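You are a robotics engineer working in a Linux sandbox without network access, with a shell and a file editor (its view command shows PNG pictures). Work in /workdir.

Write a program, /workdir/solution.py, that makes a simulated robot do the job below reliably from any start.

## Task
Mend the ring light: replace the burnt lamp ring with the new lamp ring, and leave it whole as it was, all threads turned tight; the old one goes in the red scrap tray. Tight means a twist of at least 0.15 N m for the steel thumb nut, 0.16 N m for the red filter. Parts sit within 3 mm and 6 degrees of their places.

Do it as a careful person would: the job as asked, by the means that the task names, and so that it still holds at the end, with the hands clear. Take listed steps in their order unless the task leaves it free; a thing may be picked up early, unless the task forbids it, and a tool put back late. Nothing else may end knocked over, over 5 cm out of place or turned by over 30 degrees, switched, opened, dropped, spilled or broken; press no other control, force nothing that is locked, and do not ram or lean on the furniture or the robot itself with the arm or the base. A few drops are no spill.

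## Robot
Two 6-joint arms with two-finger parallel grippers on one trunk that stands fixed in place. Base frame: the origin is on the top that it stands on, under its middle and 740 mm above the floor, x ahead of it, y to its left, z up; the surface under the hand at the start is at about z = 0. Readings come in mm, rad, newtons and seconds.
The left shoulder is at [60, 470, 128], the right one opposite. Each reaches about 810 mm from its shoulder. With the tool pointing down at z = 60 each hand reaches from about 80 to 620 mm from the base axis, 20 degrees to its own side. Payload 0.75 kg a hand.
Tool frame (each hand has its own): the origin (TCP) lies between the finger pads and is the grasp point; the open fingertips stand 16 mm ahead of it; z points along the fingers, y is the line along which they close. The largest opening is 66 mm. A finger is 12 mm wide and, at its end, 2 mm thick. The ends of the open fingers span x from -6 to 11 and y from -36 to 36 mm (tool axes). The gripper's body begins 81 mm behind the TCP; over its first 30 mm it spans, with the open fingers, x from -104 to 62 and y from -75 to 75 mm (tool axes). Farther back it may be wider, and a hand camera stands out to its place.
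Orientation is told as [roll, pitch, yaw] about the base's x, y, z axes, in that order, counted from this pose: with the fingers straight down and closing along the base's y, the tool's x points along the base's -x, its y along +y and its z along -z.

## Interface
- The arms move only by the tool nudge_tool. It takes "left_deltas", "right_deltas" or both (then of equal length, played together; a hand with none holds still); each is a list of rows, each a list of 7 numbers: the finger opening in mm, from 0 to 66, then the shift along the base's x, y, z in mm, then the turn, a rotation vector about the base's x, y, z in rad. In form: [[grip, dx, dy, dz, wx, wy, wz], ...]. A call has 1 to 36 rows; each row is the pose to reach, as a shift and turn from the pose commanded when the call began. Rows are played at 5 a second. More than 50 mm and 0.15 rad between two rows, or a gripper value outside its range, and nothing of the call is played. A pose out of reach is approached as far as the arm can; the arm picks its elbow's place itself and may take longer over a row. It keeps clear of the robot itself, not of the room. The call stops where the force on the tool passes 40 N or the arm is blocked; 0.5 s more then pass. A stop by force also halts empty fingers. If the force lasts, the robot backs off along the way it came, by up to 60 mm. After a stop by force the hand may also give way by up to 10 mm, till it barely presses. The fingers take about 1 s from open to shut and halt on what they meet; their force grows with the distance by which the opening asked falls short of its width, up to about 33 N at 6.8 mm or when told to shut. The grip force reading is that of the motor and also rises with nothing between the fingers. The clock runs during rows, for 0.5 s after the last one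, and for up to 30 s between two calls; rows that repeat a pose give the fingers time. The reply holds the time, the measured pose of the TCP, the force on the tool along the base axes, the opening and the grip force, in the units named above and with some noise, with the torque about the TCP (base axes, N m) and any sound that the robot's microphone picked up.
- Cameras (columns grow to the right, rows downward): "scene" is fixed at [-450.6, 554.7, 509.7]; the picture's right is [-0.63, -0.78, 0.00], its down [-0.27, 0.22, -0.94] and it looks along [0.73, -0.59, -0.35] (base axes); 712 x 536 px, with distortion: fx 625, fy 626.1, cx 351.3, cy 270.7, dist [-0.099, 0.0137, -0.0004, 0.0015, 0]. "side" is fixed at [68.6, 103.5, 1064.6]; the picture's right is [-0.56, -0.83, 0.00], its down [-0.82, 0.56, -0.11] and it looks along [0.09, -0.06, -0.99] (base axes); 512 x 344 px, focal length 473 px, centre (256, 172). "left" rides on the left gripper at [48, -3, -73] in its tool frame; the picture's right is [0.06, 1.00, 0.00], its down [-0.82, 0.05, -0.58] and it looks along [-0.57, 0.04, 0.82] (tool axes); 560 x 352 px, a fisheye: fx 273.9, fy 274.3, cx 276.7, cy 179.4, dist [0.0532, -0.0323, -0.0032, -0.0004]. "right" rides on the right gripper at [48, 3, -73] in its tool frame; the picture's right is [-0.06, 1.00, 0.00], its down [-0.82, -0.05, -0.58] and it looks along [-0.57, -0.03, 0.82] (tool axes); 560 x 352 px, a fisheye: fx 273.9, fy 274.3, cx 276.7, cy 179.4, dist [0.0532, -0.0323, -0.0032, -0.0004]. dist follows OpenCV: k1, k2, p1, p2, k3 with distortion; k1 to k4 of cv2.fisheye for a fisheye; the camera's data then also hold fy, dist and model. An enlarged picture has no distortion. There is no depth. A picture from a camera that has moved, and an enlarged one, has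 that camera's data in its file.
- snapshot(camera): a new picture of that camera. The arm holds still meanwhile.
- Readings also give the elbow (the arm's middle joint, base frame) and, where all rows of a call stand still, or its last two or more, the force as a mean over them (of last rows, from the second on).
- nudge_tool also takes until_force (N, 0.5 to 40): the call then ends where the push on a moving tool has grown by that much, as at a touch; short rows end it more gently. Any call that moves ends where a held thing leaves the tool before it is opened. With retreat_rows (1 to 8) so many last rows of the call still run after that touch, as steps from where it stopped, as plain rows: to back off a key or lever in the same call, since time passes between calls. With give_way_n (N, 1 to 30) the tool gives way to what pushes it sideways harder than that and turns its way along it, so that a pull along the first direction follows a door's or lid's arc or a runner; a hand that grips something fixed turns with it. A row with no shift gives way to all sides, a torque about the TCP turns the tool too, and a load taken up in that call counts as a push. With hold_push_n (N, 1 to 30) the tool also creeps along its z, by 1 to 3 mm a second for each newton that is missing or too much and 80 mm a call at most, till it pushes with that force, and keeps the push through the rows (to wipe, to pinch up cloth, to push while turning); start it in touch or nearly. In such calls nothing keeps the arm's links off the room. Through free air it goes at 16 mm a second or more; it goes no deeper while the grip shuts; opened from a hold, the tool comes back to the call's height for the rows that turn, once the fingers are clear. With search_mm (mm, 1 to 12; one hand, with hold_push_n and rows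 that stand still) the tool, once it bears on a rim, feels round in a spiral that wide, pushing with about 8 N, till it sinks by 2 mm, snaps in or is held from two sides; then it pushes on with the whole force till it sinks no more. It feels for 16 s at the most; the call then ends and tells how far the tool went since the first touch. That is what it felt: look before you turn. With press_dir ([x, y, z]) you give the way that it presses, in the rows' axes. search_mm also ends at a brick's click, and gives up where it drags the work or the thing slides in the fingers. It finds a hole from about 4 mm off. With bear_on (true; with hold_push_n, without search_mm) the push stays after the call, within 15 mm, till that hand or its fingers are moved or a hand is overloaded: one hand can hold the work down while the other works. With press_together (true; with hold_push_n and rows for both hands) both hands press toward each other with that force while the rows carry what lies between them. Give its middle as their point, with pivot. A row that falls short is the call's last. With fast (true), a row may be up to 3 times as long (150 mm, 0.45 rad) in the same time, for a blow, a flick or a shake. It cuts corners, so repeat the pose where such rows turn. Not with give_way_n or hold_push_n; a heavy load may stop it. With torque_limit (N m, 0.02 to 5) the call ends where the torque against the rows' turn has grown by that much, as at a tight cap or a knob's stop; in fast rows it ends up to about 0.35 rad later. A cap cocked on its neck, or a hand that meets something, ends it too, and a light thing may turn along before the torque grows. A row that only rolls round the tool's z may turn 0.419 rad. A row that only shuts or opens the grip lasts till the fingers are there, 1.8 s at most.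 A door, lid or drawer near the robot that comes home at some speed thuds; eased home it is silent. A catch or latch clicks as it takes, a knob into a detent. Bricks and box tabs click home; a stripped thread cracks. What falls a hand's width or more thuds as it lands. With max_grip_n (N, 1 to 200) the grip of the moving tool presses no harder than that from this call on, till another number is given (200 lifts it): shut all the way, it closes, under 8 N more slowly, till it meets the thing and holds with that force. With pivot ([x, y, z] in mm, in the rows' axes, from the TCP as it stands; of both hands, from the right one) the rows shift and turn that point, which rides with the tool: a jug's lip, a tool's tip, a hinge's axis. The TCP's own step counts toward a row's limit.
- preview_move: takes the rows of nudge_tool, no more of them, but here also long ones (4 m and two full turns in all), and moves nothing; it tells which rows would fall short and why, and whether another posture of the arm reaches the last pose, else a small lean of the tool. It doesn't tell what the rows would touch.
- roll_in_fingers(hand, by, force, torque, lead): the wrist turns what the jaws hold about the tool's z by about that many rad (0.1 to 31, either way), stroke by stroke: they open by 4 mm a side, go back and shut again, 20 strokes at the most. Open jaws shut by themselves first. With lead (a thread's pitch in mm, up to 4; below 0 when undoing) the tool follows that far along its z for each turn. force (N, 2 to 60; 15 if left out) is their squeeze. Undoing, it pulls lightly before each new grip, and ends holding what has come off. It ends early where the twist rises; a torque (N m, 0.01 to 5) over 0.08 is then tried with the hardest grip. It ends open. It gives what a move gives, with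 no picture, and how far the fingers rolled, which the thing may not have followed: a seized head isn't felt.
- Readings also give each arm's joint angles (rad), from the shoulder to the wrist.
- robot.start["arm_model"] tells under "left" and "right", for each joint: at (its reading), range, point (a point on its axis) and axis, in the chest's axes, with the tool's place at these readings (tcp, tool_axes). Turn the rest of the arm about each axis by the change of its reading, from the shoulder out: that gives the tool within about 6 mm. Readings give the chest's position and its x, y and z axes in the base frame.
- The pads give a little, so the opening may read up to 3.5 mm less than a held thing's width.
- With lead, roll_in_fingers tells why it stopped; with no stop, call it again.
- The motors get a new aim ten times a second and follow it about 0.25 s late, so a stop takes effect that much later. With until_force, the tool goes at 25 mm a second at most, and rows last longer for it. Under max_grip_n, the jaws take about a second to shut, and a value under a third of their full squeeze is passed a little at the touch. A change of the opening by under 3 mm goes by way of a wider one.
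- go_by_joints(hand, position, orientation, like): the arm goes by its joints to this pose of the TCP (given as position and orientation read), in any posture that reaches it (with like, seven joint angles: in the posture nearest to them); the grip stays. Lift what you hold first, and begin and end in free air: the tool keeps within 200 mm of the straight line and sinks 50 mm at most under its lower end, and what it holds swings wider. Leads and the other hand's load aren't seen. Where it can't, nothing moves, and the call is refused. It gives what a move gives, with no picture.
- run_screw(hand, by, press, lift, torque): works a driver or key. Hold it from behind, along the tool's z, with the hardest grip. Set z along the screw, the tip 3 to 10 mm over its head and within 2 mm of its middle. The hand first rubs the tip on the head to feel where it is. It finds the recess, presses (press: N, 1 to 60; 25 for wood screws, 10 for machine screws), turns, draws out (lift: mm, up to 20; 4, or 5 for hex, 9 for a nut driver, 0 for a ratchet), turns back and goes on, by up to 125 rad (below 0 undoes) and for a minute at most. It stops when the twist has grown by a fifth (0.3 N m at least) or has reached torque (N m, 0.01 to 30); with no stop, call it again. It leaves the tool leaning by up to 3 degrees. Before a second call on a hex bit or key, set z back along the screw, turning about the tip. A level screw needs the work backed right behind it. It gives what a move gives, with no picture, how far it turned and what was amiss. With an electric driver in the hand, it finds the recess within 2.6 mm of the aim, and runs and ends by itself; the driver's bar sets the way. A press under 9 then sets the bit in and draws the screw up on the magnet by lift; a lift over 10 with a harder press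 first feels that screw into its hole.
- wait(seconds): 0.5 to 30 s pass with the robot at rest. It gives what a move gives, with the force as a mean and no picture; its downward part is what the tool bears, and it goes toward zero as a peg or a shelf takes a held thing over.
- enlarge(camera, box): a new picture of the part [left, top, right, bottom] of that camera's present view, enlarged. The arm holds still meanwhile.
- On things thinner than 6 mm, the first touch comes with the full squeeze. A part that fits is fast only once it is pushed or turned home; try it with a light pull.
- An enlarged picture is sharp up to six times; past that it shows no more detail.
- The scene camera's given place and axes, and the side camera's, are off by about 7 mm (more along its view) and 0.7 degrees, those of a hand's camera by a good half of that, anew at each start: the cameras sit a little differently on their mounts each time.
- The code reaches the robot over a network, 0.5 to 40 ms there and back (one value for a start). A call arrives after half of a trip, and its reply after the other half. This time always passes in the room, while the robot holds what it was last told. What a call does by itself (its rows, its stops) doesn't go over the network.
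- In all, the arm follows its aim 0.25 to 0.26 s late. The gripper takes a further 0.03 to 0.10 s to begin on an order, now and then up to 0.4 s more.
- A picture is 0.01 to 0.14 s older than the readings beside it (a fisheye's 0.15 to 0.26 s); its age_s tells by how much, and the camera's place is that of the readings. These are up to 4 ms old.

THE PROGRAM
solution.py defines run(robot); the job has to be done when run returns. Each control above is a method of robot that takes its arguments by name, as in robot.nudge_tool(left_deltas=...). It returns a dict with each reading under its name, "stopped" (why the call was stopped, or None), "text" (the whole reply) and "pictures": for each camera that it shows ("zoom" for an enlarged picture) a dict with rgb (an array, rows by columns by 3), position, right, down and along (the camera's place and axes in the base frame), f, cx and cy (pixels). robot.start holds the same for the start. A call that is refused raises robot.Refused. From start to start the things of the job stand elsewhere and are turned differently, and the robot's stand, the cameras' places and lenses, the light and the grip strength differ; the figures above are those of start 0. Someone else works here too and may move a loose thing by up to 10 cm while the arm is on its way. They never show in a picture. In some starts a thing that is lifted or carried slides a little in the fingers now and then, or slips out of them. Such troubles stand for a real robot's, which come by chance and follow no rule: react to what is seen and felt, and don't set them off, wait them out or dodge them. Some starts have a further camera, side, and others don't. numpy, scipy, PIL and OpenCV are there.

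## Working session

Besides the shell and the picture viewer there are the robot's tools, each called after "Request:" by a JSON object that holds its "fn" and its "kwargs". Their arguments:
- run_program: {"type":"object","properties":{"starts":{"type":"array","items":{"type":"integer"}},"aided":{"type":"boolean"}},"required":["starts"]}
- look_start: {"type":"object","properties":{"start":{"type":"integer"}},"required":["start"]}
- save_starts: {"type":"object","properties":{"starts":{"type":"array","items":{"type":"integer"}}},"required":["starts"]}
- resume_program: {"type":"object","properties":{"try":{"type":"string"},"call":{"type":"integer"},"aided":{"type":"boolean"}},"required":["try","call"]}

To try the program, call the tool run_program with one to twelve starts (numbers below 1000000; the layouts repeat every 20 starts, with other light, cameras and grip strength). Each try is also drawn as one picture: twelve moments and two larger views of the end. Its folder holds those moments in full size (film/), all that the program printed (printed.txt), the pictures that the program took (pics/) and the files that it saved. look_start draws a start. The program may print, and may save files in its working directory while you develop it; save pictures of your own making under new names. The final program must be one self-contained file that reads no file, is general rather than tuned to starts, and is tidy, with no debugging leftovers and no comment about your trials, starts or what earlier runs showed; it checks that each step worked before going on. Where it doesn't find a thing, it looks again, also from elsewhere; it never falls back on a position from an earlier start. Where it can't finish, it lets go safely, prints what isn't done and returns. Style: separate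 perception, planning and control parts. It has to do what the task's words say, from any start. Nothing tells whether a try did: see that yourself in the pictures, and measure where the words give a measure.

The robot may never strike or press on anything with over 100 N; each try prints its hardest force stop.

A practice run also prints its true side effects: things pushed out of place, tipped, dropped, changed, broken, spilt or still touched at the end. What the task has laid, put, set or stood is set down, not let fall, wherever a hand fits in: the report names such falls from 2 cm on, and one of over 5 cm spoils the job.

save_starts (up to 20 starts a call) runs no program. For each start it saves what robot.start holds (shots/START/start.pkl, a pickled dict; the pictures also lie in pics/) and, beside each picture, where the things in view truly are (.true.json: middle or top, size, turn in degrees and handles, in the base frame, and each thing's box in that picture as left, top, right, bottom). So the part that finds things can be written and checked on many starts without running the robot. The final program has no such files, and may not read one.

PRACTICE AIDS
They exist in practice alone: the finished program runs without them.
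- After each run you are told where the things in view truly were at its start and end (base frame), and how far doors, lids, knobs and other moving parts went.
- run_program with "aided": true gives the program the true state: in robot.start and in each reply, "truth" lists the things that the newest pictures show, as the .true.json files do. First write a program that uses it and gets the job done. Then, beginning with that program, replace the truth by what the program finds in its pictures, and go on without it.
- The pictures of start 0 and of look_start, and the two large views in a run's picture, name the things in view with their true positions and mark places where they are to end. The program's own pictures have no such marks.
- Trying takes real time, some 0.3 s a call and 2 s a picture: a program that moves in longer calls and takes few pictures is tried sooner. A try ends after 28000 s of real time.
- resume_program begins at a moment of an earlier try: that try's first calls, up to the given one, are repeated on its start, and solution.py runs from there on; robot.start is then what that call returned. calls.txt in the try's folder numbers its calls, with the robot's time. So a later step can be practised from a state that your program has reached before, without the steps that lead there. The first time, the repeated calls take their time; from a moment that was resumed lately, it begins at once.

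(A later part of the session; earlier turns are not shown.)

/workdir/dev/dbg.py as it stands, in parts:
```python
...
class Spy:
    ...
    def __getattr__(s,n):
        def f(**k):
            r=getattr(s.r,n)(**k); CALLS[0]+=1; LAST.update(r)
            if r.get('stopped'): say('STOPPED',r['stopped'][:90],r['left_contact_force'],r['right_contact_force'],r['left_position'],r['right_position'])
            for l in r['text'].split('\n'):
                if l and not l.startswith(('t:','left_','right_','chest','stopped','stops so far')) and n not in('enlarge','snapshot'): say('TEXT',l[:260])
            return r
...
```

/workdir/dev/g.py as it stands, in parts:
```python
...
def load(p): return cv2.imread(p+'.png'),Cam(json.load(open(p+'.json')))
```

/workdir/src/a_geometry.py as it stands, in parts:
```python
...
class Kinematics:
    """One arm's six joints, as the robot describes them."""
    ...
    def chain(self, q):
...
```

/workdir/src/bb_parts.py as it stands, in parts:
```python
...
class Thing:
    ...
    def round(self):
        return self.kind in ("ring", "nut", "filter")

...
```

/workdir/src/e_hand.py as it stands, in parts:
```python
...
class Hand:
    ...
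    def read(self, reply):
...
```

Request:
{"fn": "run_program", "kwargs": {"starts": [50,55,56,62,68,70], "aided": true}}

```text
start 50: the program ran to its end; ended at 1098 s after 644 calls; force stops 1, the hardest at 40 N; side effects: none; picture: runs/022_start50/film.png
truly, at the start (base frame, mm): lamp ring middle [81.0, -75.0, 7.0], turned -164.0 degrees; reflector ring middle [210.0, 80.0, 82.0], turned -90.0 degrees; diffuser ring middle [210.0, 80.0, 93.0], turned -90.0 degrees; polariser ring middle [210.0, 80.0, 103.0], turned -90.0 degrees; lamp clamp middle [210.0, 80.0, 113.0], turned -90.0 degrees; steel thumb nut middle [210.0, 123.0, 125.0], turned -90.0 degrees; steel thumb nut middle [210.0, 37.0, 125.0], turned -90.0 degrees; red filter middle [210.0, 80.0, 124.0], turned -90.0 degrees; burnt lamp ring middle [210.0, 80.0, 69.0], turned -90.0 degrees; red scrap tray top [246.0, -56.0, 4.0], turned -66.0 degrees; ring light leaflet middle [483.0, 190.0, 133.0], turned -84.0 degrees; scrap tray middle [246.0, -56.0, 14.0], turned -66.0 degrees
truly, at the end (base frame, mm): lamp ring middle [211.0, 80.0, 69.0], turned 146.0 degrees; reflector ring middle [211.0, 80.0, 82.0], turned -96.0 degrees; diffuser ring middle [210.0, 79.0, 93.0], turned -10.0 degrees; polariser ring middle [210.0, 79.0, 103.0], turned -59.0 degrees; lamp clamp middle [211.0, 79.0, 113.0], turned 90.0 degrees; steel thumb nut middle [211.0, 98.0, 130.0], turned -97.0 degrees; steel thumb nut middle [73.0, 156.0, 8.0], turned 19.0 degrees; red filter middle [302.0, 212.0, 7.0], turned -47.0 degrees; burnt lamp ring middle [250.0, -52.0, 11.0], turned -140.0 degrees; red scrap tray top [246.0, -56.0, 4.0], turned -66.0 degrees; pen pot middle [550.0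, -420.0, 49.0], turned -90.0 degrees; notebook middle [500.0, 540.0, 7.0], turned -82.0 degrees; ring light leaflet middle [483.0, 190.0, 133.0], turned -84.0 degrees; steel parts dish middle [520.0, -690.0, 21.0], turned -90.0 degrees
Amiss: stopped in row 17 (left hand): the held thing left the tool; the commanded pose is now the measured one.
Amiss: the robot refused: row 1 steps farther than a row can; nothing moved.
Amiss: stopped in row 11 (left hand): the force on the tool passed its limit at 40 N (the readings are from after the stop); the commanded pose is now the measured one.
Amiss: no hand can get at the left thumb nut.
Amiss: no hand can get at the left thumb nut.
Amiss: no hand can get at the left thumb nut.
Amiss: no hand can get at the left thumb nut.
Amiss: no hand can get at the left thumb nut.
Not done: put on the left thumb nut; put on the right thumb nut; put on the red filter.

start 55: the program ran to its end; ended at 1365 s after 773 calls; force stops 0; side effects: none; picture: runs/022_start55/film.png
truly, at the start (base frame, mm): lamp ring middle [74.0, 140.0, 7.0], turned -66.0 degrees; reflector ring middle [210.0, 30.0, 82.0], turned -90.0 degrees; diffuser ring middle [210.0, 30.0, 93.0], turned -90.0 degrees; polariser ring middle [210.0, 30.0, 103.0], turned -90.0 degrees; lamp clamp middle [210.0, 30.0, 113.0], turned -90.0 degrees; steel thumb nut middle [210.0, 73.0, 125.0], turned -90.0 degrees; steel thumb nut middle [210.0, -13.0, 125.0], turned -90.0 degrees; red filter middle [210.0, 30.0, 124.0], turned -90.0 degrees; burnt lamp ring middle [210.0, 30.0, 69.0], turned -90.0 degrees; red scrap tray top [180.0, -270.0, 4.0], turned -90.0 degrees; ring light leaflet middle [400.0, -35.0, 133.0], turned -87.0 degrees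; scrap tray middle [180.0, -270.0, 14.0], turned -90.0 degrees
truly, at the end (base frame, mm): lamp ring middle [211.0, 30.0, 69.0], turned -96.0 degrees; reflector ring middle [210.0, 29.0, 82.0], turned -80.0 degrees; diffuser ring middle [211.0, 29.0, 93.0], turned 79.0 degrees; polariser ring middle [210.0, 29.0, 103.0], turned -98.0 degrees; lamp clamp middle [210.0, 30.0, 113.0], turned -90.0 degrees; steel thumb nut middle [210.0, 73.0, 125.0], turned 165.0 degrees; steel thumb nut middle [210.0, -13.0, 125.0], turned 100.0 degrees; red filter middle [210.0, 30.0, 124.0], turned -66.0 degrees; burnt lamp ring middle [182.0, -268.0, 11.0], turned 17.0 degrees; red scrap tray top [180.0, -270.0, 4.0], turned -90.0 degrees; scrap tray middle [180.0, -270.0, 14.0], turned -90.0 degrees; pen pot middle [550.0, -470.0, 49.0], turned -90.0 degrees; notebook middle [500.0, 490.0, 7.0], turned -82.0 degrees
The ring light is mended.

start 56: the program ran to its end; ended at 1360 s after 786 calls; force stops 0; side effects: none; picture: runs/022_start56/film.png
truly, at the start (base frame, mm): lamp ring middle [212.0, -101.0, 7.0], turned 22.0 degrees; reflector ring middle [260.0, 30.0, 82.0], turned -90.0 degrees; diffuser ring middle [260.0, 30.0, 93.0], turned -90.0 degrees; polariser ring middle [260.0, 30.0, 103.0], turned -90.0 degrees; lamp clamp middle [260.0, 30.0, 113.0], turned -90.0 degrees; steel thumb nut middle [260.0, 73.0, 125.0], turned -90.0 degrees; steel thumb nut middle [260.0, -13.0, 125.0], turned -90.0 degrees; red filter middle [260.0, 30.0, 124.0], turned -90.0 degrees; burnt lamp ring middle [260.0, 30.0, 69.0], turned -90.0 degrees; red scrap tray top [230.0, -270.0, 4.0], turned -90.0 degrees; ring light leaflet middle [465.0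, 46.0, 133.0], turned -81.0 degrees; scrap tray middle [230.0, -270.0, 14.0], turned -90.0 degrees
truly, at the end (base frame, mm): lamp ring middle [260.0, 29.0, 69.0], turned 2.0 degrees; reflector ring middle [261.0, 30.0, 82.0], turned -93.0 degrees; diffuser ring middle [260.0, 29.0, 93.0], turned -91.0 degrees; polariser ring middle [260.0, 29.0, 103.0], turned -109.0 degrees; lamp clamp middle [261.0, 30.0, 113.0], turned -90.0 degrees; steel thumb nut middle [260.0, 73.0, 125.0], turned 140.0 degrees; steel thumb nut middle [260.0, -13.0, 125.0], turned -159.0 degrees; red filter middle [260.0, 30.0, 124.0], turned -58.0 degrees; burnt lamp ring middle [233.0, -263.0, 11.0], turned 130.0 degrees; red scrap tray top [230.0, -270.0, 4.0], turned -90.0 degrees; scrap tray middle [230.0, -270.0, 14.0], turned -90.0 degrees; pen pot middle [600.0, -470.0, 49.0], turned -90.0 degrees
The ring light is mended.

start 62: the program ran to its end; ended at 1397 s after 819 calls; force stops 0; side effects: none; picture: runs/022_start62/film.png
truly, at the start (base frame, mm): lamp ring middle [162.0, 93.0, 7.0], turned 175.0 degrees; reflector ring middle [310.0, 30.0, 82.0], turned -90.0 degrees; diffuser ring middle [310.0, 30.0, 93.0], turned -90.0 degrees; polariser ring middle [310.0, 30.0, 103.0], turned -90.0 degrees; lamp clamp middle [310.0, 30.0, 113.0], turned -90.0 degrees; steel thumb nut middle [310.0, 73.0, 125.0], turned -90.0 degrees; steel thumb nut middle [310.0, -13.0, 125.0], turned -90.0 degrees; red filter middle [310.0, 30.0, 124.0], turned -90.0 degrees; burnt lamp ring middle [310.0, 30.0, 69.0], turned -90.0 degrees; red scrap tray top [339.0, -130.0, 4.0], turned 67.0 degrees; scrap tray middle [339.0, -130.0, 14.0], turned 67.0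 degrees; ring light leaflet middle [601.0, 69.0, 133.0], turned -95.0 degrees
truly, at the end (base frame, mm): lamp ring middle [311.0, 30.0, 69.0], turned 173.0 degrees; reflector ring middle [310.0, 30.0, 82.0], turned 35.0 degrees; diffuser ring middle [310.0, 30.0, 93.0], turned -162.0 degrees; polariser ring middle [310.0, 29.0, 103.0], turned -49.0 degrees; lamp clamp middle [310.0, 29.0, 113.0], turned -90.0 degrees; steel thumb nut middle [310.0, 73.0, 125.0], turned 174.0 degrees; steel thumb nut middle [310.0, -13.0, 125.0], turned -174.0 degrees; red filter middle [310.0, 30.0, 124.0], turned 99.0 degrees; burnt lamp ring middle [343.0, -131.0, 11.0], turned -40.0 degrees; red scrap tray top [339.0, -130.0, 4.0], turned 67.0 degrees; notebook middle [600.0, 490.0, 7.0], turned -82.0 degrees; scrap tray middle [339.0, -130.0, 14.0], turned 67.0 degrees
Amiss: the fingers missed the diffuser ring.
Amiss: stopped in row 8 (left hand): the held thing left the tool; the commanded pose is now the measured one.
The ring light is mended.

start 68: the program ran to its end; ended at 1413 s after 841 calls; force stops 0; side effects: none; picture: runs/022_start68/film.png
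truly, at the start (base frame, mm): lamp ring middle [279.0, -201.0, 7.0], turned -133.0 degrees; reflector ring middle [360.0, -20.0, 82.0], turned -90.0 degrees; diffuser ring middle [360.0, -20.0, 93.0], turned -90.0 degrees; polariser ring middle [360.0, -20.0, 103.0], turned -90.0 degrees; lamp clamp middle [360.0, -20.0, 113.0], turned -90.0 degrees; steel thumb nut middle [360.0, 23.0, 125.0], turned -90.0 degrees; steel thumb nut middle [360.0, -63.0, 125.0], turned -90.0 degrees; red filter middle [360.0, -20.0, 124.0], turned -90.0 degrees; burnt lamp ring middle [360.0, -20.0, 69.0], turned -90.0 degrees; red scrap tray top [330.0, -320.0, 4.0], turned -90.0 degrees; scrap tray middle [330.0, -320.0, 14.0], turned -90.0 degrees; ring light leaflet middle [619.0, 15.0, 133.0], turned -94.0 degrees
truly, at the end (base frame, mm): lamp ring middle [360.0, -19.0, 69.0], turned -114.0 degrees; reflector ring middle [361.0, -20.0, 82.0], turned -95.0 degrees; diffuser ring middle [360.0, -19.0, 93.0], turned -90.0 degrees; polariser ring middle [360.0, -19.0, 103.0], turned -84.0 degrees; lamp clamp middle [360.0, -20.0, 113.0], turned -90.0 degrees; steel thumb nut middle [360.0, 23.0, 125.0], turned 145.0 degrees; steel thumb nut middle [360.0, -63.0, 125.0], turned 161.0 degrees; red filter middle [360.0, -20.0, 124.0], turned -55.0 degrees; burnt lamp ring middle [333.0, -314.0, 11.0], turned -30.0 degrees; red scrap tray top [330.0, -320.0, 4.0], turned -90.0 degrees; scrap tray middle [330.0, -320.0, 14.0], turned -90.0 degrees
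Amiss: the fingers do not get round the left thumb nut.
The ring light is mended.

start 70: the program ran to its end; ended at 1207 s after 699 calls; force stops 0; side effects: none; picture: runs/022_start70/film.png
truly, at the start (base frame, mm): lamp ring middle [81.0, -75.0, 7.0], turned -164.0 degrees; reflector ring middle [210.0, 80.0, 82.0], turned -90.0 degrees; diffuser ring middle [210.0, 80.0, 93.0], turned -90.0 degrees; polariser ring middle [210.0, 80.0, 103.0], turned -90.0 degrees; lamp clamp middle [210.0, 80.0, 113.0], turned -90.0 degrees; steel thumb nut middle [210.0, 123.0, 125.0], turned -90.0 degrees; steel thumb nut middle [210.0, 37.0, 125.0], turned -90.0 degrees; red filter middle [210.0, 80.0, 124.0], turned -90.0 degrees; burnt lamp ring middle [210.0, 80.0, 69.0], turned -90.0 degrees; red scrap tray top [246.0, -56.0, 4.0], turned -66.0 degrees; ring light leaflet middle [483.0, 190.0, 133.0], turned -84.0 degrees; scrap tray middle [246.0, -56.0, 14.0], turned -66.0 degrees
truly, at the end (base frame, mm): lamp ring middle [210.0, 79.0, 69.0], turned 147.0 degrees; reflector ring middle [211.0, 80.0, 82.0], turned -96.0 degrees; diffuser ring middle [210.0, 79.0, 93.0], turned -100.0 degrees; polariser ring middle [211.0, 80.0, 103.0], turned -89.0 degrees; lamp clamp middle [211.0, 80.0, 113.0], turned -90.0 degrees; steel thumb nut middle [210.0, 123.0, 125.0], turned 150.0 degrees; steel thumb nut middle [210.0, 37.0, 125.0], turned 158.0 degrees; red filter middle [210.0, 80.0, 124.0], turned -52.0 degrees; burnt lamp ring middle [250.0, -57.0, 11.0], turned -150.0 degrees; red scrap tray top [246.0, -56.0, 4.0], turned -67.0 degrees; pen pot middle [550.0, -420.0, 49.0], turned -90.0 degrees; notebook middle [500.0,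 540.0, 7.0], turned -82.0 degrees; ring light leaflet middle [483.0, 190.0, 133.0], turned -84.0 degrees; steel parts dish middle [520.0, -690.0, 21.0], turned -90.0 degrees; scrap tray middle [246.0, -56.0, 14.0], turned -67.0 degrees
The ring light is mended.
```

```bash
cd /workdir; grep -n -B8 -A42 "held thing left" runs/022_start50/log.txt | cut -c1-210 | sed -n 1,62p; echo; grep -n -B7 -A2 "missed the\|STOPPED" runs/022_start62/log.txt | cut -c1-190;  grep -n -B6 -A1 "not get round" runs/022_start68/log.txt | cut -c1-190; grep -h TEXT runs/022*/log.txt | cut -c12-200 | sed 's/[0-9.]\+/N/g; s/^ *//' | sort | uniq -c
```

```text
349- 215  436    roll -1.13 [199.  112.2 145.4] yaw -153 w 22.3 F [ 0.   0.9 -3.8] tw -0.03
350- 216  438    TEXT left joints allow a turn about the tool's z of: [1.396, -4.538]
351- 216  438    pull True 7.2 [ 0.5  0.7 -3.9]
352- 217  439   TEXT left joints allow a turn about the tool's z of: [1.396, -4.538]
353- 217  439   push [ 0.2 -0.4  1. ] [199.  112.1 156. ] yaw -153 w 22.3 F [ 1.3 -1.9  0.1] tw -0.03
354- 218  439   grip [ 3.4 -0.1 -0.  -0.1 -2.4  0.6] w 22.3 at [199.6 112.5 138.4] [([209.0, 122.0, 147.0], -43.0, 1), ([73.0, 156.0, 8.0], 19.0, 0)]
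355- 218  439   sight 0.74 [-0.1  0.1 -0.1  0.4  0.1 -0.2]
356- 218  439  > park left [left]
357: 219  445   STOPPED stopped in row 17 (left hand): the held thing left the tool; the commanded pose is now the [-2.9, 2.6, -1.3] [0.5, 0.4, 1.0] [364.0, 67.4, 170.7] [298.7, -429.3, 254.7]
358- 219  445   TEXT left joints allow a turn about the tool's z of: [2.618, -3.316]
359- 219  445   TEXT heard: thud
360: 219  445   ! move stopped in row 17 (left hand): the held thing left the tool; the commanded pose is now the measured one
361- 219  445  > clear_hands
362- 220  446   TEXT left joints allow a turn about the tool's z of: [2.618, -3.316]
363- 220  446  > locate left thumb nut
364- 221  448   TEXT left joints allow a turn about the tool's z of: [2.443, -3.491]
365- 222  449   TEXT left joints allow a turn about the tool's z of: [2.443, -3.491]
366- 222  449   travel left [199.7 112.3 170. ]/-92 [-0.  -1.  -4.4] 
367- 223  450   TEXT left joints allow a turn about the tool's z of: [2.443, -3.491]
368- 224  450   sight 0.70 [-0.2  0.1  0.1 -0.2  0.8 -0.1]
369- 224  450   lift left thumb nut None  
370- 224  450   > search left thumb nut
371- 225  455    TEXT left joints allow a turn about the tool's z of: [3.491, -2.443]
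372- 225  455    travel left [200. 110. 290.]/-35 [ 1.6  5.4 -2.5] 
373- 226  455    find left thumb nut [273.3  57.3   0. ]/-0 [([285.0, 72.0, 8.0], 32.0, 0), ([73.0, 156.0, 8.0], 19.0, 0)]
374- 226  455  > take_off lamp clamp
375- 226  455   > approach left lamp clamp -1.61
376- 227  459    TEXT left joints allow a turn about the tool's z of: [2.618, -3.491]
377- 228  460    TEXT left joints allow a turn about the tool's z of: [2.618, -3.316]
378- 228  460    travel left [197.7  66.5 160. ]/-92 [-1.3 -0.  -2.8] 
379- 229  461    TEXT left joints allow a turn about the tool's z of: [2.618, -3.316]
380- 230  461    sight 0.79 [ 0.2  0.  -0.   0.2 -0.2 -0.5]
381- 231  463    TEXT left joints allow a turn about the tool's z of: [2.618, -3.316]
382- 231  463    settle 0.9 True [ 0.1 -0.7 -1.1]
383- 232  463    sight 0.76 [ 0.   0.1 -0.  -0.3  0.5  0.2]
384- 233  465    TEXT left joints allow a turn about the tool's z of: [2.618, -3.316]
385- 234  466    TEXT left joints allow a turn about the tool's z of: [2.618, -3.316]
386- 234  466    settle 0.9 True [0.4 0.3 0. ]
387- 235  467   TEXT left joints allow a turn about the tool's z of: [2.618, -3.316]
388- 236  470   TEXT left joints allow a turn about the tool's z of: [2.618, -3.316]
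389- 236  470   push [-0.3  1.   4.4] [197.5  65.2 152.1] yaw -92 w 50.8 F [ 0.3 -1.3 -2.7] tw -0.03
390- 237  470   grip [ 0.9  0.2 -0.1  0.  -0.9  0.9] w 50.8 at [198.7  67.4 135.4] [([211.0, 79.0, 139.0], -90.0, 0)]
391- 237  470   sight 0.85 [ 0.  -0.  -0.   0.4  0.1 -0.4]
392- 237  470  > park left [left]
393- 238  477   TEXT left joints allow a turn about the tool's z of: [5.411, -0.524]
394- 238  477   travel left [192.1 269.6 170. ]/88 [ 1.3  1.1 -4.1] 
395- 240  480   TEXT left joints allow a turn about the tool's z of: [5.585, -0.349]
396- 241  481   TEXT left joints allow a turn about the tool's z of: [5.585, -0.349]
397- 242  482   TEXT left joints allow a turn about the tool's z of: [5.585, -0.349]
398- 243  483   TEXT left joints allow a turn about the tool's z of: [5.585, -0.349]
399- 243  483   travel left [190.1 221.6  62. ]/88 [ 1.8 -3.3 -1.1] 
400- 244  483   grip [ 1.1  0.7 -0.   0.  -0.8  0.9] w 50.8 at [188.5 222.7  45.7] [([197.0, 234.0, 48.0], 90.0, 1)]
401- 245  485   TEXT left joints allow a turn about the tool's z of: [5.585, -0.349]
402- 246  487   TEXT left joints allow a turn about the tool's z of: [5.585, -0.349]

515- 319  592    settle 0.9 False [0.6 0.5 2.8]
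516- 320  592    sight 0.53 [-0.  -0.  -0.  -1.3  0.6 -0.1]
517- 321  594    TEXT left joints allow a turn about the tool's z of: [2.618, -3.491]
518- 322  595    TEXT left joints allow a turn about the tool's z of: [2.618, -3.491]
519- 322  595    settle 0.9 True [ 0.  -0.1  0.4]
520- 323  597   TEXT left joints allow a turn about the tool's z of: [2.618, -3.491]
521- 324  598   TEXT left joints allow a turn about the tool's z of: [2.618, -3.491]
522: 324  598  ! take_off the fingers missed the diffuser ring
523- 324  598  > clear_hands
524- 325  600   TEXT left joints allow a turn about the tool's z of: [2.618, -3.491]
--
548- 338  618    settle 0.9 True [ 0.3 -0.2  1.3]
549- 339  619   TEXT left joints allow a turn about the tool's z of: [2.618, -3.491]
550- 340  622   TEXT left joints allow a turn about the tool's z of: [2.618, -3.491]
551- 340  622   push [ 0.3 -0.4  6.3] [321.6  29.2 151.2] yaw -85 w 50.9 F [ 5.  -8.4  0.4] tw 0.00
552- 341  622   grip [ 1.  -0.5  0.   0.1 -0.   2.6] w 50.9 at [321.3  32.4 134.4] [([310.0, 32.0, 140.0], -92.0, 1)]
553- 341  622   sight 0.76 [ 0.1 -0.1 -0.  -0.5 -0.4 -1.1]
554- 341  622  > park left [left]
555: 342  626   STOPPED stopped in row 8 (left hand): the held thing left the tool; the commanded pose is now the  [-5.8, 5.0, -1.4] [-0.1, 0.3, -0.7] [380.7, 100.1, 163.1] [224.1, -438.9, 2
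556- 342  626   TEXT left joints allow a turn about the tool's z of: [2.793, -3.142]
557- 342  626   ! move stopped in row 8 (left hand): the held thing left the tool; the commanded pose is now the measured one
1013- 612 1026    settle 0.9 True [-0.4  0.3  1.1]
1014- 613 1030    TEXT left joints allow a turn about the tool's z of: [0.349, -5.585]
1015- 613 1030    roll 5.30 [365.3  33.6 135.7] yaw 152 w 22.6 F [ 1.1 -2.2  1.4] tw 0.04
1016- 614 1031    TEXT left joints allow a turn about the tool's z of: [0.349, -5.585]
1017- 615 1035    TEXT left joints allow a turn about the tool's z of: [5.585, -0.349]
1018- 615 1035    back 49.5 count 1.04 
1019: 615 1035   ! screw_down the fingers do not get round the left thumb nut
1020- 615 1035  > clear_hands
      1 TEXT heard: thud
      1 TEXT left hand out of reach, approached as far as the arm can: row N (row N: joint N at its end (N is at the shoulder); short by N mm and N rad)
      1 TEXT left hand out of reach, approached as far as the arm can: row N (row N: the arm is stretched; short by N mm and N rad)
   2709 TEXT left joints allow a turn about the tool's z of: [N, -N]
   1063 TEXT right joints allow a turn about the tool's z of: [N, -N]
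```

```bash
cd /workdir; sed -i "s/: say('TEXT',l\[:260\])/ and 'joints allow' not in l: say('TEXT',l[:260])/" dev/dbg.py; sed -i '/joints allow/d' runs/022*/log.txt; grep -n -B14 -A32 "refused" runs/022_start50/log.txt | cut -c1-230; python3 - <<'E'
import pickle,numpy as np
np.set_printoptions(precision=3,suppress=True,linewidth=190)
D=pickle.load(open('runs/022_start68/drv.pkl','rb'))
for d in D:
    if 608<=d[0]<=616: print(d[0],d[4],d[2],'->',d[3][-1],'got',d[6],d[8])
E
grep -h "out of reach" runs/022*/log.txt
```

```text
289- 353  636   grip [ 1.2 -0.2 -0.   0.1 -0.3 -0.1] w 50.8 at [230.4 -65.4  75.3] [([248.0, -53.0, 82.0], -140.0, 1)]
290- 355  644   push [-0.  -0.  -1.6] [227.7 -65.9  30.7] yaw -143 w 50.8 F [ 2.2 -4.4  0.4] tw -0.03
291- 356  645   push [ 0.2 -0.7 -3.4] [227.5 -65.3  30.6] yaw -143 w 50.8 F [-1.4  4.8 -1.1] tw -0.03
292- 357  646   push [ 0.7  1.3 -2.3] [227.  -67.2  27.4] yaw -143 w 50.8 F [ 2.4 -4.9  0.5] tw 0.04
293- 358  647   push [ 0.2 -0.3 -1.6] [227.5 -65.7  24.7] yaw -143 w 50.8 F [ 2.2 -5.7  3.3] tw -0.03
294- 359  648   push [ 0.1 -0.  -3.3] [227.6 -66.   24.5] yaw -143 w 50.8 F [ 3.3 -7.2  5.1] tw 0.06
295- 359  648   touch True 0.3 [ 3.3 -7.2  5.1]
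296- 361  651   push [ 0.2 -1.3  3.9] [227.3 -64.3  58.1] yaw -143 w 63.0 F [ 0.8 -2.7 -0.5] tw -0.02
297- 362  651   find burnt lamp ring [231.7 -64.7   4. ]/-0 [([250.0, -52.0, 11.0], -140.0, 0)]
298- 362  651   lower_to [229.4 -64.7   4. ]/-52 True
299- 362  651  > put_on new lamp ring
300- 362  651   > fetch left new lamp ring
301- 362  651    > pick_up left new lamp ring
302- 363  660     TEXT left hand out of reach, approached as far as the arm can: row 23 (row 23: joint 5 at its end (1 is at the shoulder); short by 5.0 mm and 0.035 rad)
303: 363  660     ! move the robot refused: row 1 steps farther than a row can; nothing moved
304- 363  660  > clear_hands
305- 363  660  > put_on new lamp ring
306- 363  660   > fetch left new lamp ring
307- 363  660    > pick_up left new lamp ring
308- 364  666     travel left [ 70.4 -77.5  62. ]/-2 [-2.7 -2.5  2.1] lean 0.40
309- 366  666     find new lamp ring [ 61.7 -81.7   0. ]/0 [([81.0, -75.0, 7.0], -164.0, 0)]
310- 370  676     travel left [ 63.8 -83.6  37. ]/-42 [-0.4 -0.6 -0. ] 
311- 371  676     find new lamp ring [ 61.4 -82.5   0. ]/0 [([81.0, -75.0, 7.0], -164.0, 0)]
312- 374  680     settle 1.2 False [ 0.   1.5 -1.6]
313- 376  683     push [-0.1 -2.5  8.7] [ 63.6 -83.1  48. ] yaw -42 w 50.0 F [-0.2  0.4 -2.8] tw -0.02
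314- 377  683     grip [-0.3  0.3  0.   0.   1.3  0.8] w 50.0 at [ 60.6 -79.5  29.7] [([80.0, -73.0, 34.0], -164.0, 1)]
315- 377  683   > set_on left new lamp ring -1.61
316- 379  689    travel left [197.5  65.1 156.2]/-92 [-0.5 -0.4 -1.8] 
317- 380  689    grip [-0.1  0.2 -0.  -0.1  1.4  1.5] w 50.0 at [198.2  70.1 139.7] [([210.0, 81.0, 145.0], 146.0, 1)]
318- 380  689    sight 0.83 [ 0.2  0.2  0.  -0.2  0.4  0.9]
319- 384  694    settle 0.7 False [-1.1 -0.3  0.7]
320- 385  694    grip [-0.3  0.3 -0.  -0.1  1.4  1.4] w 50.0 at [199.7  70.6 129.2] [([213.0, 82.0, 136.0], 146.0, 1)]
321- 385  694    sight 0.81 [-0.2  0.1 -0.  -0.9 -1.  -0. ]
322- 387  697    settle 0.6 True [-0.  -0.6 -0.5]
323- 388  699    push [-0.4  0.4 -0.9] [198.   64.7 137.4] yaw -93 w 50.0 F [ 1.3 -3.6  1.6] tw 0.00
324- 389  699    grip [-0.1  0.1 -0.  -0.1  1.4  1.6] w 50.0 at [198.4  69.3 118.4] [([210.0, 80.0, 125.0], 146.0, 0)]
325- 389  699    sight 0.80 [ 0.  -0.2 -0.1  0.5  0.2  0. ]
326- 390  702    push [ 0.1  0.3 -2.3] [197.6  64.8  87.7] yaw -93 w 50.0 F [ 1.1 -3.9  0. ] tw -0.03
327- 391  704    push [ 0.2  0.2 -2.4] [197.5  64.9  85.8] yaw -92 w 50.0 F [-0.4 -2.6  1.2] tw 0.02
328- 392  705    push [ 0.4 -0.3 -2.2] [197.3  65.4  83.7] yaw -93 w 50.0 F [ 0.5 -0.9 -1.5] tw 0.03
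329- 393  706    push [ 0.6  0.3 -3.7] [197.   64.9  83.2] yaw -93 w 50.0 F [-0.5 -0.3 -1. ] tw -0.02
330- 394  707    push [ 1.  -0.1 -4.2] [196.6  65.3  81.6] yaw -93 w 50.0 F [-1.3  0.5 -1.3] tw 0.00
331- 395  708    push [ 0.9  0.2 -6.1] [196.7  65.   81.6] yaw -93 w 50.0 F [-1.4  3.2  3.1] tw -0.03
332- 396  709    push [ 0.9  0.4 -7.2] [196.8  64.9  80.7] yaw -93 w 50.0 F [-0.2  0.2  7.3] tw -0.03
333- 396  709    touch True 0.2 [-0.2  0.2  7.3]
334- 398  712   push [ 0.2 -1.5 -0.2] [196.8  66.6 102.9] yaw -93 w 65.1 F [ 0.3 -1.8 -0.8] tw -0.02
335- 399  712   sight 0.65 [-0.1  0.1  0.  -0.7 -0.3 -0. ]
608 16 [ 0.98   0.709  0.802 -0.022  1.639 -2.64 ] -> [ 0.98   0.709  0.802 -0.022  1.639  2.66 ] got [ 0.98   0.709  0.802 -0.022  1.637  2.653] [ 4.1 -5.8  1.4]
609 3 [ 0.98   0.709  0.802 -0.022  1.637  2.653] -> [ 0.98   0.709  0.802 -0.017  1.644  2.648] got [ 0.981  0.708  0.799 -0.019  1.647  2.646] [-5.3  5.5 -2.3]
610 19 [ 0.981  0.708  0.799 -0.019  1.647  2.646] -> [ 0.981  0.707  0.812 -0.019  1.638 -2.654] got [ 0.98   0.701  0.813 -0.017  1.633 -2.648] [ 5.  -7.4  7.2]
611 2 [ 0.98   0.701  0.813 -0.017  1.633 -2.648] -> [ 0.98   0.701  0.813 -0.017  1.633 -2.648] got [ 0.98   0.701  0.815 -0.019  1.631 -2.649] [-2.6  2.7 -1. ]
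612 16 [ 0.98   0.701  0.815 -0.019  1.631 -2.649] -> [ 0.98   0.701  0.815 -0.019  1.631  2.651] got [ 0.98   0.7    0.825 -0.018  1.62   2.643] [ 5.3 -8.3  2.1]
613 19 [ 0.98   0.7    0.825 -0.018  1.62   2.643] -> [ 0.98   0.7    0.838 -0.018  1.61  -2.657] got [ 0.979  0.696  0.836 -0.017  1.607 -2.651] [ 1.1 -2.2  1.4]
614 2 [ 0.979  0.696  0.836 -0.017  1.607 -2.651] -> [ 0.979  0.696  0.836 -0.017  1.607 -2.651] got [ 0.979  0.697  0.84  -0.019  1.604 -2.655] [-3.   4.2 -2.1]
615 16 [ 0.979  0.697  0.84  -0.019  1.604 -2.655] -> [ 0.979  0.697  0.84  -0.019  1.604  2.645] got [1.062 0.693 0.845 0.017 1.606 2.635] [-10.7  -2.2   1. ]
616 5 [1.062 0.693 0.845 0.017 1.606 2.635] -> [1.062 0.721 0.678 0.017 1.745 2.64 ] got [1.062 0.712 0.693 0.016 1.733 2.644] [ 0.8 -1.5  0.1]
 363  660     TEXT left hand out of reach, approached as far as the arm can: row 23 (row 23: joint 5 at its end (1 is at the shoulder); short by 5.0 mm and 0.035 rad)
 436  777     TEXT left hand out of reach, approached as far as the arm can: row 21 (row 21: the arm is stretched; short by 6.0 mm and 0.052 rad)
```

```bash
cd /workdir; cat > dev/t22.py <<'E'
import pickle,sys,numpy as np
np.set_printoptions(precision=2,suppress=True,linewidth=190)
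for run in sys.argv[1:]:
    D=pickle.load(open(run+'/drv.pkl','rb'))
    for side in('left','right'):
        R=[]
        for n,s,m0,st,cnt,sag,got,load,F in D:
            if s!=side or len(st)<3 or not np.allclose(st[0],st[1]) or np.allclose(st[1],st[2]): continue
            R.append((np.sign(np.round(st[1]-st[2],6)),np.degrees(got-st[2]),np.degrees(st[2]-m0),np.degrees(sag),np.degrees(got)))
        if len(R)<40: continue
        w,e,d,sag,q=map(np.array,zip(*R)); out=run[5:]+' '+side[0]
        for j in(1,2):
            for lo,hi in((0,.5),(.5,3),(3,99)):
                k=(w[:,j]!=0)&(abs(d[:,j])>lo)&(abs(d[:,j])<hi)
                out+=' | j%d n%3d over %+.2f sd %.2f'%(j,k.sum(),np.median(e[k,j]*w[k,j]),np.std(e[k,j]*w[k,j])) if k.sum()>2 else ' | -'
        print(out)
E
python3 dev/t22.py runs/022*; python3 - <<'E'
import pickle,numpy as np
np.set_printoptions(precision=2,suppress=True,linewidth=190)
D=pickle.load(open('runs/022_start62/drv.pkl','rb'))
for n,s,m0,st,cnt,sag,got,load,F in D:
    if 312<=n<=340: print(n,cnt,'want',np.degrees(st[-1]-m0)[:5],'got',np.degrees(got-m0)[:5],'sag',np.degrees(sag)[:5],F)
E
```

```text
022_start50 l | j1 n 90 over -0.13 sd 0.20 | j1 n118 over -0.38 sd 0.34 | j1 n 83 over -0.03 sd 0.62 | j2 n 61 over -0.11 sd 0.30 | j2 n103 over -0.11 sd 0.44 | j2 n 85 over +0.11 sd 0.79
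022_start55 l | j1 n105 over -0.21 sd 0.18 | j1 n 68 over -0.19 sd 0.26 | j1 n 62 over +0.05 sd 0.39 | j2 n 49 over -0.09 sd 0.21 | j2 n 77 over +0.00 sd 0.17 | j2 n 70 over -0.02 sd 0.34
022_start55 r | j1 n 27 over -0.16 sd 0.13 | j1 n 15 over -0.04 sd 0.28 | j1 n 22 over -0.00 sd 0.36 | j2 n 11 over -0.09 sd 0.11 | j2 n 20 over -0.06 sd 0.17 | j2 n 19 over -0.03 sd 0.22
022_start56 l | j1 n 92 over -0.17 sd 0.18 | j1 n 83 over -0.25 sd 0.30 | j1 n 57 over -0.04 sd 0.33 | j2 n 54 over -0.05 sd 0.20 | j2 n 85 over -0.06 sd 0.26 | j2 n 66 over -0.06 sd 0.36
022_start56 r | j1 n 27 over -0.18 sd 0.16 | j1 n 23 over -0.01 sd 0.33 | j1 n 25 over -0.03 sd 0.39 | j2 n 13 over -0.15 sd 0.19 | j2 n 26 over +0.02 sd 0.19 | j2 n 22 over +0.13 sd 0.33
022_start62 l | j1 n116 over -0.27 sd 0.23 | j1 n103 over -0.28 sd 0.41 | j1 n 59 over +0.10 sd 1.04 | j2 n 49 over -0.06 sd 0.25 | j2 n 94 over +0.01 sd 0.28 | j2 n 71 over +0.06 sd 4.23
022_start62 r | j1 n 29 over -0.18 sd 0.32 | j1 n 20 over -0.12 sd 0.42 | j1 n 20 over +0.15 sd 0.38 | j2 n 18 over -0.10 sd 0.28 | j2 n 18 over -0.04 sd 0.40 | j2 n 21 over -0.01 sd 0.40
022_start68 l | j1 n 38 over -0.19 sd 0.20 | j1 n 23 over -0.12 sd 0.27 | j1 n 18 over +0.16 sd 0.60 | j2 n 12 over +0.06 sd 0.32 | j2 n 19 over -0.06 sd 0.35 | j2 n 26 over +0.07 sd 0.42
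022_start68 r | j1 n136 over -0.24 sd 0.21 | j1 n102 over -0.39 sd 0.36 | j1 n 53 over -0.16 sd 0.49 | j2 n 65 over -0.12 sd 0.26 | j2 n 92 over -0.10 sd 0.33 | j2 n 82 over +0.16 sd 0.34
022_start70 l | j1 n 94 over -0.11 sd 0.18 | j1 n 79 over -0.09 sd 0.27 | j1 n 62 over +0.03 sd 0.28 | j2 n 58 over -0.10 sd 0.18 | j2 n 84 over -0.07 sd 0.18 | j2 n 71 over -0.06 sd 0.20
312 6 want [ 0.   -5.59 -3.11  0.    8.61] got [-0.05 -5.62 -3.16 -0.03  8.41] sag [-0.15 -0.82 -0.29  0.16 -0.08] [ 1.7  0.  -1. ]
314 16 want [ 20.51  31.59 -66.57   0.08  36.86] got [ 20.57  31.01 -66.05  -0.06  36.4 ] sag [-0.15 -0.82 -0.29  0.16 -0.08] [-3.9  5.4 -0.6]
315 2 want [0. 0. 0. 0. 0.] got [-0.08  0.09 -0.06  0.13 -0.04] sag [-0.17 -0.53 -0.55  0.23  0.15] [ 1.5 -3.9  2.8]
317 6 want [-0.26  1.25  6.45  0.33 -7.28] got [-0.29  1.36  6.8   0.46 -7.38] sag [-0.17 -0.53 -0.55  0.23  0.15] [-2.9  2.8 -0.6]
318 3 want [ 0.23 -0.4   0.   -0.42 -0.28] got [-0.01  0.09 -0.23 -0.51 -0.15] sag [-0.16 -0.58 -0.72  0.16  0.2 ] [ 1.  -1.6  0.6]
319 3 want [ 0.24 -0.42  0.    0.37  0.  ] got [ 0.04 -0.04  0.02  0.68 -0.07] sag [-0.04 -0.83 -0.61  0.2   0.13] [ 1.5 -2.2 -0.3]
321 4 want [ 0.35 -0.17  1.68 -0.57 -1.68] got [ 0.51 -0.03  1.55 -0.67 -1.49] sag [ 0.07 -1.02 -0.62  0.05  0.17] [ 1.1 -1.8  0. ]
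322 3 want [-0.36  0.    0.    0.38  0.  ] got [-0.43 -0.02  0.02  0.53 -0.04] sag [-0.02 -1.09 -0.55  0.1   0.08] [ 0.2 -1.  -0.2]
323 2 want [0. 0. 0. 0. 0.] got [ 0.01 -0.09  0.15  0.05 -0.17] sag [ 0.02 -1.08 -0.57  0.03  0.09] [ 1.9 -3.3  0.2]
324 2 want [0. 0. 0. 0. 0.] got [ 0.09  0.02 -0.08  0.15  0.  ] sag [ 0.02 -1.08 -0.57  0.03  0.09] [-0.3  0.3 -0.6]
325 8 want [  0.    -0.99 -10.38   0.    11.54] got [  0.05  -0.67 -10.46   0.04  11.52] sag [ 0.02 -1.08 -0.57  0.03  0.09] [ 2.7 -4.3  0.5]
326 3 want [-0.22 -1.07  1.27 -0.67 -0.59] got [-0.14 -0.7   1.48 -0.59 -0.87] sag [ 0.02 -1.08 -0.57  0.03  0.09] [ 1.2 -3.3 -0.6]
327 2 want [0. 0. 0. 0. 0.] got [-0.01  0.01 -0.04  0.    0.03] sag [-0.02 -1.26 -0.67 -0.02  0.23] [ 2.6 -4.3  0.9]
329 13 want [  9.1  -25.56  14.1    0.51  11.64] got [  9.3  -25.69  13.58   0.5   12.03] sag [-0.02 -1.26 -0.67 -0.02  0.23] [ 0.  -3.8  1.8]
331 12 want [ -9.1   26.77 -14.31  -0.39 -12.38] got [ -9.23  25.98 -14.44  -0.43 -12.31] sag [-0.13 -1.19 -0.41 -0.01  0.04] [-3.1  5.  -2.5]
332 3 want [ 0.33  0.89  0.    0.   -0.07] got [ 0.39  1.22 -0.16  0.04 -0.03] sag [-0.06 -0.8  -0.34  0.01  0.  ] [-2.5  4.8 -2.8]
333 2 want [0. 0. 0. 0. 0.] got [-0.07 -0.01 -0.    0.    0.01] sag [-0.09 -0.96 -0.26 -0.01 -0.02] [-0.7  1.6 -0.2]
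335 7 want [-0.29  0.55  8.79  0.   -9.45] got [-0.4   0.52  8.89 -0.02 -9.41] sag [-0.09 -0.96 -0.26 -0.01 -0.02] [-2.8  3.3 -0.8]
336 3 want [ 0.31  0.    0.    0.   -0.15] got [ 0.3   0.1  -0.02 -0.09 -0.28] sag [-0.03 -0.95 -0.31  0.   -0.04] [ 2.1 -4.7  1.8]
338 5 want [ 0.   -0.16  2.21  0.   -2.47] got [ 0.02 -0.07  2.33 -0.03 -2.56] sag [-0.03 -1.   -0.29  0.05  0.03] [ 2.8 -4.8  0.3]
339 2 want [0. 0. 0. 0. 0.] got [-0.04  0.01 -0.02  0.06  0.17] sag [-0.04 -1.04 -0.35  0.06  0.07] [-0.4 -0.8 -0.1]
340 13 want [ 0.   -1.54 -9.65  0.   11.1 ] got [-0.03 -0.95 -9.44 -0.1  11.02] sag [-0.04 -1.04 -0.35  0.06  0.07] [ 5.  -8.4  0.4]
```

```bash
cd /workdir; cat > dev/t23.py <<'E'
exec(open('/workdir/dev/lib.py').read())
import glob
S0=pickle.load(open('shots/0/start.pkl','rb')); K={s:Kinematics(S0,s) for s in('left','right')}
seqs=[]
for run in sorted(glob.glob('runs/02[2-9]*')):
    if not os.path.exists(run+'/drv.pkl'): continue
    D=pickle.load(open(run+'/drv.pkl','rb'))
    for side in('left','right'):
        R=[]
        for n,s,m0,st,cnt,sag,got,load,F in D:
            if s!=side or len(st)<3 or not np.allclose(st[0],st[1]) or np.allclose(st[1],st[2]): continue
            if got is None or abs(F).max()>11 or abs(got-st[2]).max()>.05: continue
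            T,ax,pts=K[side].chain(got); w=np.sign(np.round(st[1]-st[2],6))
            lev=[np.linalg.norm((pts[4]-pts[j])[:2])/500 for j in (1,2)]
            low=T[2,3]<40 or (load and T[2,3]<150)
            R.append(dict(w=w,need=np.degrees(st[1]+sag-got),e=np.degrees(got-st[2]),d=np.degrees(st[2]-m0),moved=np.degrees(got-m0),lev=lev,low=low,q=got))
        if len(R)>100: seqs.append((run[5:]+side[0],R))
for j in(1,2):
  print('joint',j)
  for name,R in seqs:
    R=[r for r in R if r['w'][j] and not r['low'] and r['moved'][j]*r['w'][j]>.12]
    w=np.array([r['w'][j] for r in R]); l=np.array([r['lev'][j-1] for r in R]); y=np.array([r['need'][j] for r in R]); big=np.array([abs(r['d'][j])>2.5 for r in R])
    A=np.c_[np.ones(len(R)),l-.8,w,w*(l-.8),w*big]; x=np.linalg.lstsq(A,y,rcond=None)[0]
    print(name,len(R),'lev %.2f'%l.mean(),x,'res %.2f'%np.std(y-A@x),'now %.2f'%np.sqrt(np.mean([r['e'][j]**2 for r in R])))
E
python3 dev/t23.py
```

```text
joint 1
022_start50l 128 lev 0.80 [-0.58 -1.07  0.74  0.85 -0.11] res 0.59 now 0.43
022_start55l 79 lev 0.85 [-0.81 -1.98  0.76  0.28 -0.05] res 0.12 now 0.34
022_start56l 74 lev 0.88 [-0.81 -1.13  0.63  1.02  0.06] res 0.11 now 0.27
022_start62l 77 lev 0.92 [-0.67 -1.35  0.79  0.38  0.04] res 0.34 now 0.32
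022_start68r 86 lev 0.98 [-0.81 -1.42  0.63  0.76  0.17] res 0.19 now 0.42
022_start70l 99 lev 0.80 [-0.98 -1.25  0.67  0.85  0.01] res 0.13 now 0.22
joint 2
022_start50l 105 lev 0.57 [ 0.27  0.71  0.27 -1.32 -0.34] res 0.77 now 0.66
022_start55l 69 lev 0.57 [-0.43 -0.5   0.17 -0.93 -0.01] res 0.29 now 0.30
022_start56l 63 lev 0.58 [-0.87 -0.88  0.61  0.78  0.1 ] res 0.29 now 0.34
022_start62l 72 lev 0.59 [-0.8  -1.05  1.03  2.62 -0.04] res 0.36 now 0.29
022_start68r 92 lev 0.59 [-0.96 -2.16  0.47  0.73  0.04] res 0.29 now 0.32
022_start70l 83 lev 0.57 [-0.71 -1.41  0.21 -1.15 -0.02] res 0.17 now 0.20
```

```bash
cd /workdir; cat > dev/t24.py <<'E'
src=open('/workdir/dev/t23.py').read(); exec(src[:src.index('for j in(1,2):\n  print')])
def ev(j,x0,sd,qn,rn,feat):
    E=[];N=[]
    for name,R in seqs:
        x=np.array(x0,float); Pm=np.diag(np.array(sd,float)**2)
        for r in R:
            if not r['w'][j] or r['low']: continue
            f=np.array(feat(r,j)); mv=r['moved'][j]*r['w'][j]>(.12 if j in(1,2) else .06); e=r['need'][j]-f@x
            if mv: E.append(e); N.append(r['e'][j])
            elif e*r['w'][j]<0: continue
            Pm=Pm+np.diag(np.array(qn)**2); s=f@Pm@f+rn**2; k=Pm@f/s; x=x+k*np.clip(e,-2.5*s**.5,2.5*s**.5); Pm=Pm-np.outer(k,f@Pm)
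    a=lambda E:np.percentile(np.abs(E),[50,80,95])
    return a(E),a(N),x
F1=lambda r,j:[1,r['lev'][0]-.85,r['w'][j],r['w'][j]*(r['lev'][0]-.85)]
F0=lambda r,j:[1,r['w'][j]]
for q in(.01,.03,.08):
    print(1,q,*ev(1,[-.7,-1.3,.72,.7],[.4,.5,.15,.4],[q,0,q/2,0],.15,F1))
    print(1,q,'no lever',*ev(1,[-.7,.72],[.4,.15],[q*2,q],.15,F0))
    print(2,q,*ev(2,[-.6,0,.45,0],[.4,.5,.15,.4],[q,0,q/2,0],.2,F1))
    print(2,q,'no lever',*ev(2,[-.6,.45],[.4,.15],[q*2,q],.2,F0))
for j,s in((0,.15),(3,.18),(4,.25)):
    for q in(.01,.04): print(j,q,*ev(j,[0,s],[.2,.1],[q,q/2],.1,F0))
# what else does joint 2 depend on
R=[r for n,RR in seqs if '70' in n or '55' in n for r in RR if r['w'][2] and not r['low'] and r['moved'][2]*r['w'][2]>.12]
y=np.array([r['need'][2] for r in R])
for nm,f in dict(base=lambda r:[],w1=lambda r:[r['w'][1]],w4=lambda r:[r['w'][4]],lev=lambda r:[r['lev'][0],r['lev'][1]],big=lambda r:[r['w'][2]*(abs(r['d'][2])>2),r['w'][2]*(abs(r['d'][2])>8)],q=lambda r:[r['q'][2],r['q'][1]],yaw=lambda r:[np.cos(r['q'][5]),np.sin(r['q'][5])]).items():
    A=np.array([[1,r['w'][2],*f(r)] for r in R]); x=np.linalg.lstsq(A,y,rcond=None)[0]; print(nm,x,'%.3f'%np.std(y-A@x))
E
python3 dev/t24.py
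```

```text
1 0.01 [0.12 0.31 0.84] [0.2  0.39 0.68] [-1.1  -1.42  0.73  0.71]
1 0.01 no lever [0.18 0.48 0.88] [0.2  0.39 0.68] [-1.08  0.74]
2 0.01 [0.17 0.42 0.95] [0.18 0.39 0.73] [-0.28  0.03  0.48 -0.04]
2 0.01 no lever [0.17 0.39 0.93] [0.18 0.39 0.73] [-0.24  0.48]
1 0.03 [0.12 0.26 0.62] [0.2  0.39 0.68] [-1.11 -1.45  0.74  0.71]
1 0.03 no lever [0.17 0.4  0.78] [0.2  0.39 0.68] [-1.02  0.79]
2 0.03 [0.17 0.36 0.89] [0.18 0.39 0.73] [-0.24  0.04  0.49 -0.02]
2 0.03 no lever [0.17 0.35 0.93] [0.18 0.39 0.73] [-0.28  0.49]
1 0.08 [0.12 0.26 0.54] [0.2  0.39 0.68] [-1.07 -1.47  0.77  0.73]
1 0.08 no lever [0.18 0.38 0.77] [0.2  0.39 0.68] [-0.85  0.88]
2 0.08 [0.17 0.35 0.89] [0.18 0.39 0.73] [-0.3   0.06  0.48  0.02]
2 0.08 no lever [0.18 0.38 0.83] [0.18 0.39 0.73] [-0.4   0.47]
0 0.01 [0.07 0.16 0.35] [0.08 0.17 0.35] [-0.04  0.19]
0 0.04 [0.08 0.17 0.34] [0.08 0.17 0.35] [-0.06  0.2 ]
3 0.01 [0.1  0.21 0.54] [0.11 0.22 0.54] [0.03 0.18]
3 0.04 [0.1  0.22 0.45] [0.11 0.22 0.54] [0.03 0.21]
4 0.01 [0.15 0.31 1.31] [0.14 0.29 0.54] [-0.04  0.21]
4 0.04 [0.14 0.3  0.9 ] [0.14 0.29 0.54] [-0.07  0.19]
base [-0.35  0.42] 0.247
w1 [-0.34  0.37  0.08] 0.236
w4 [-0.35  0.39 -0.03] 0.246
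lev [ 0.64  0.43  0.58 -2.56] 0.234
big [-0.35  0.41  0.02 -0.04] 0.246
q [-0.6   0.42  0.11  0.36] 0.240
yaw [-0.34  0.42  0.    0.06] 0.244
```

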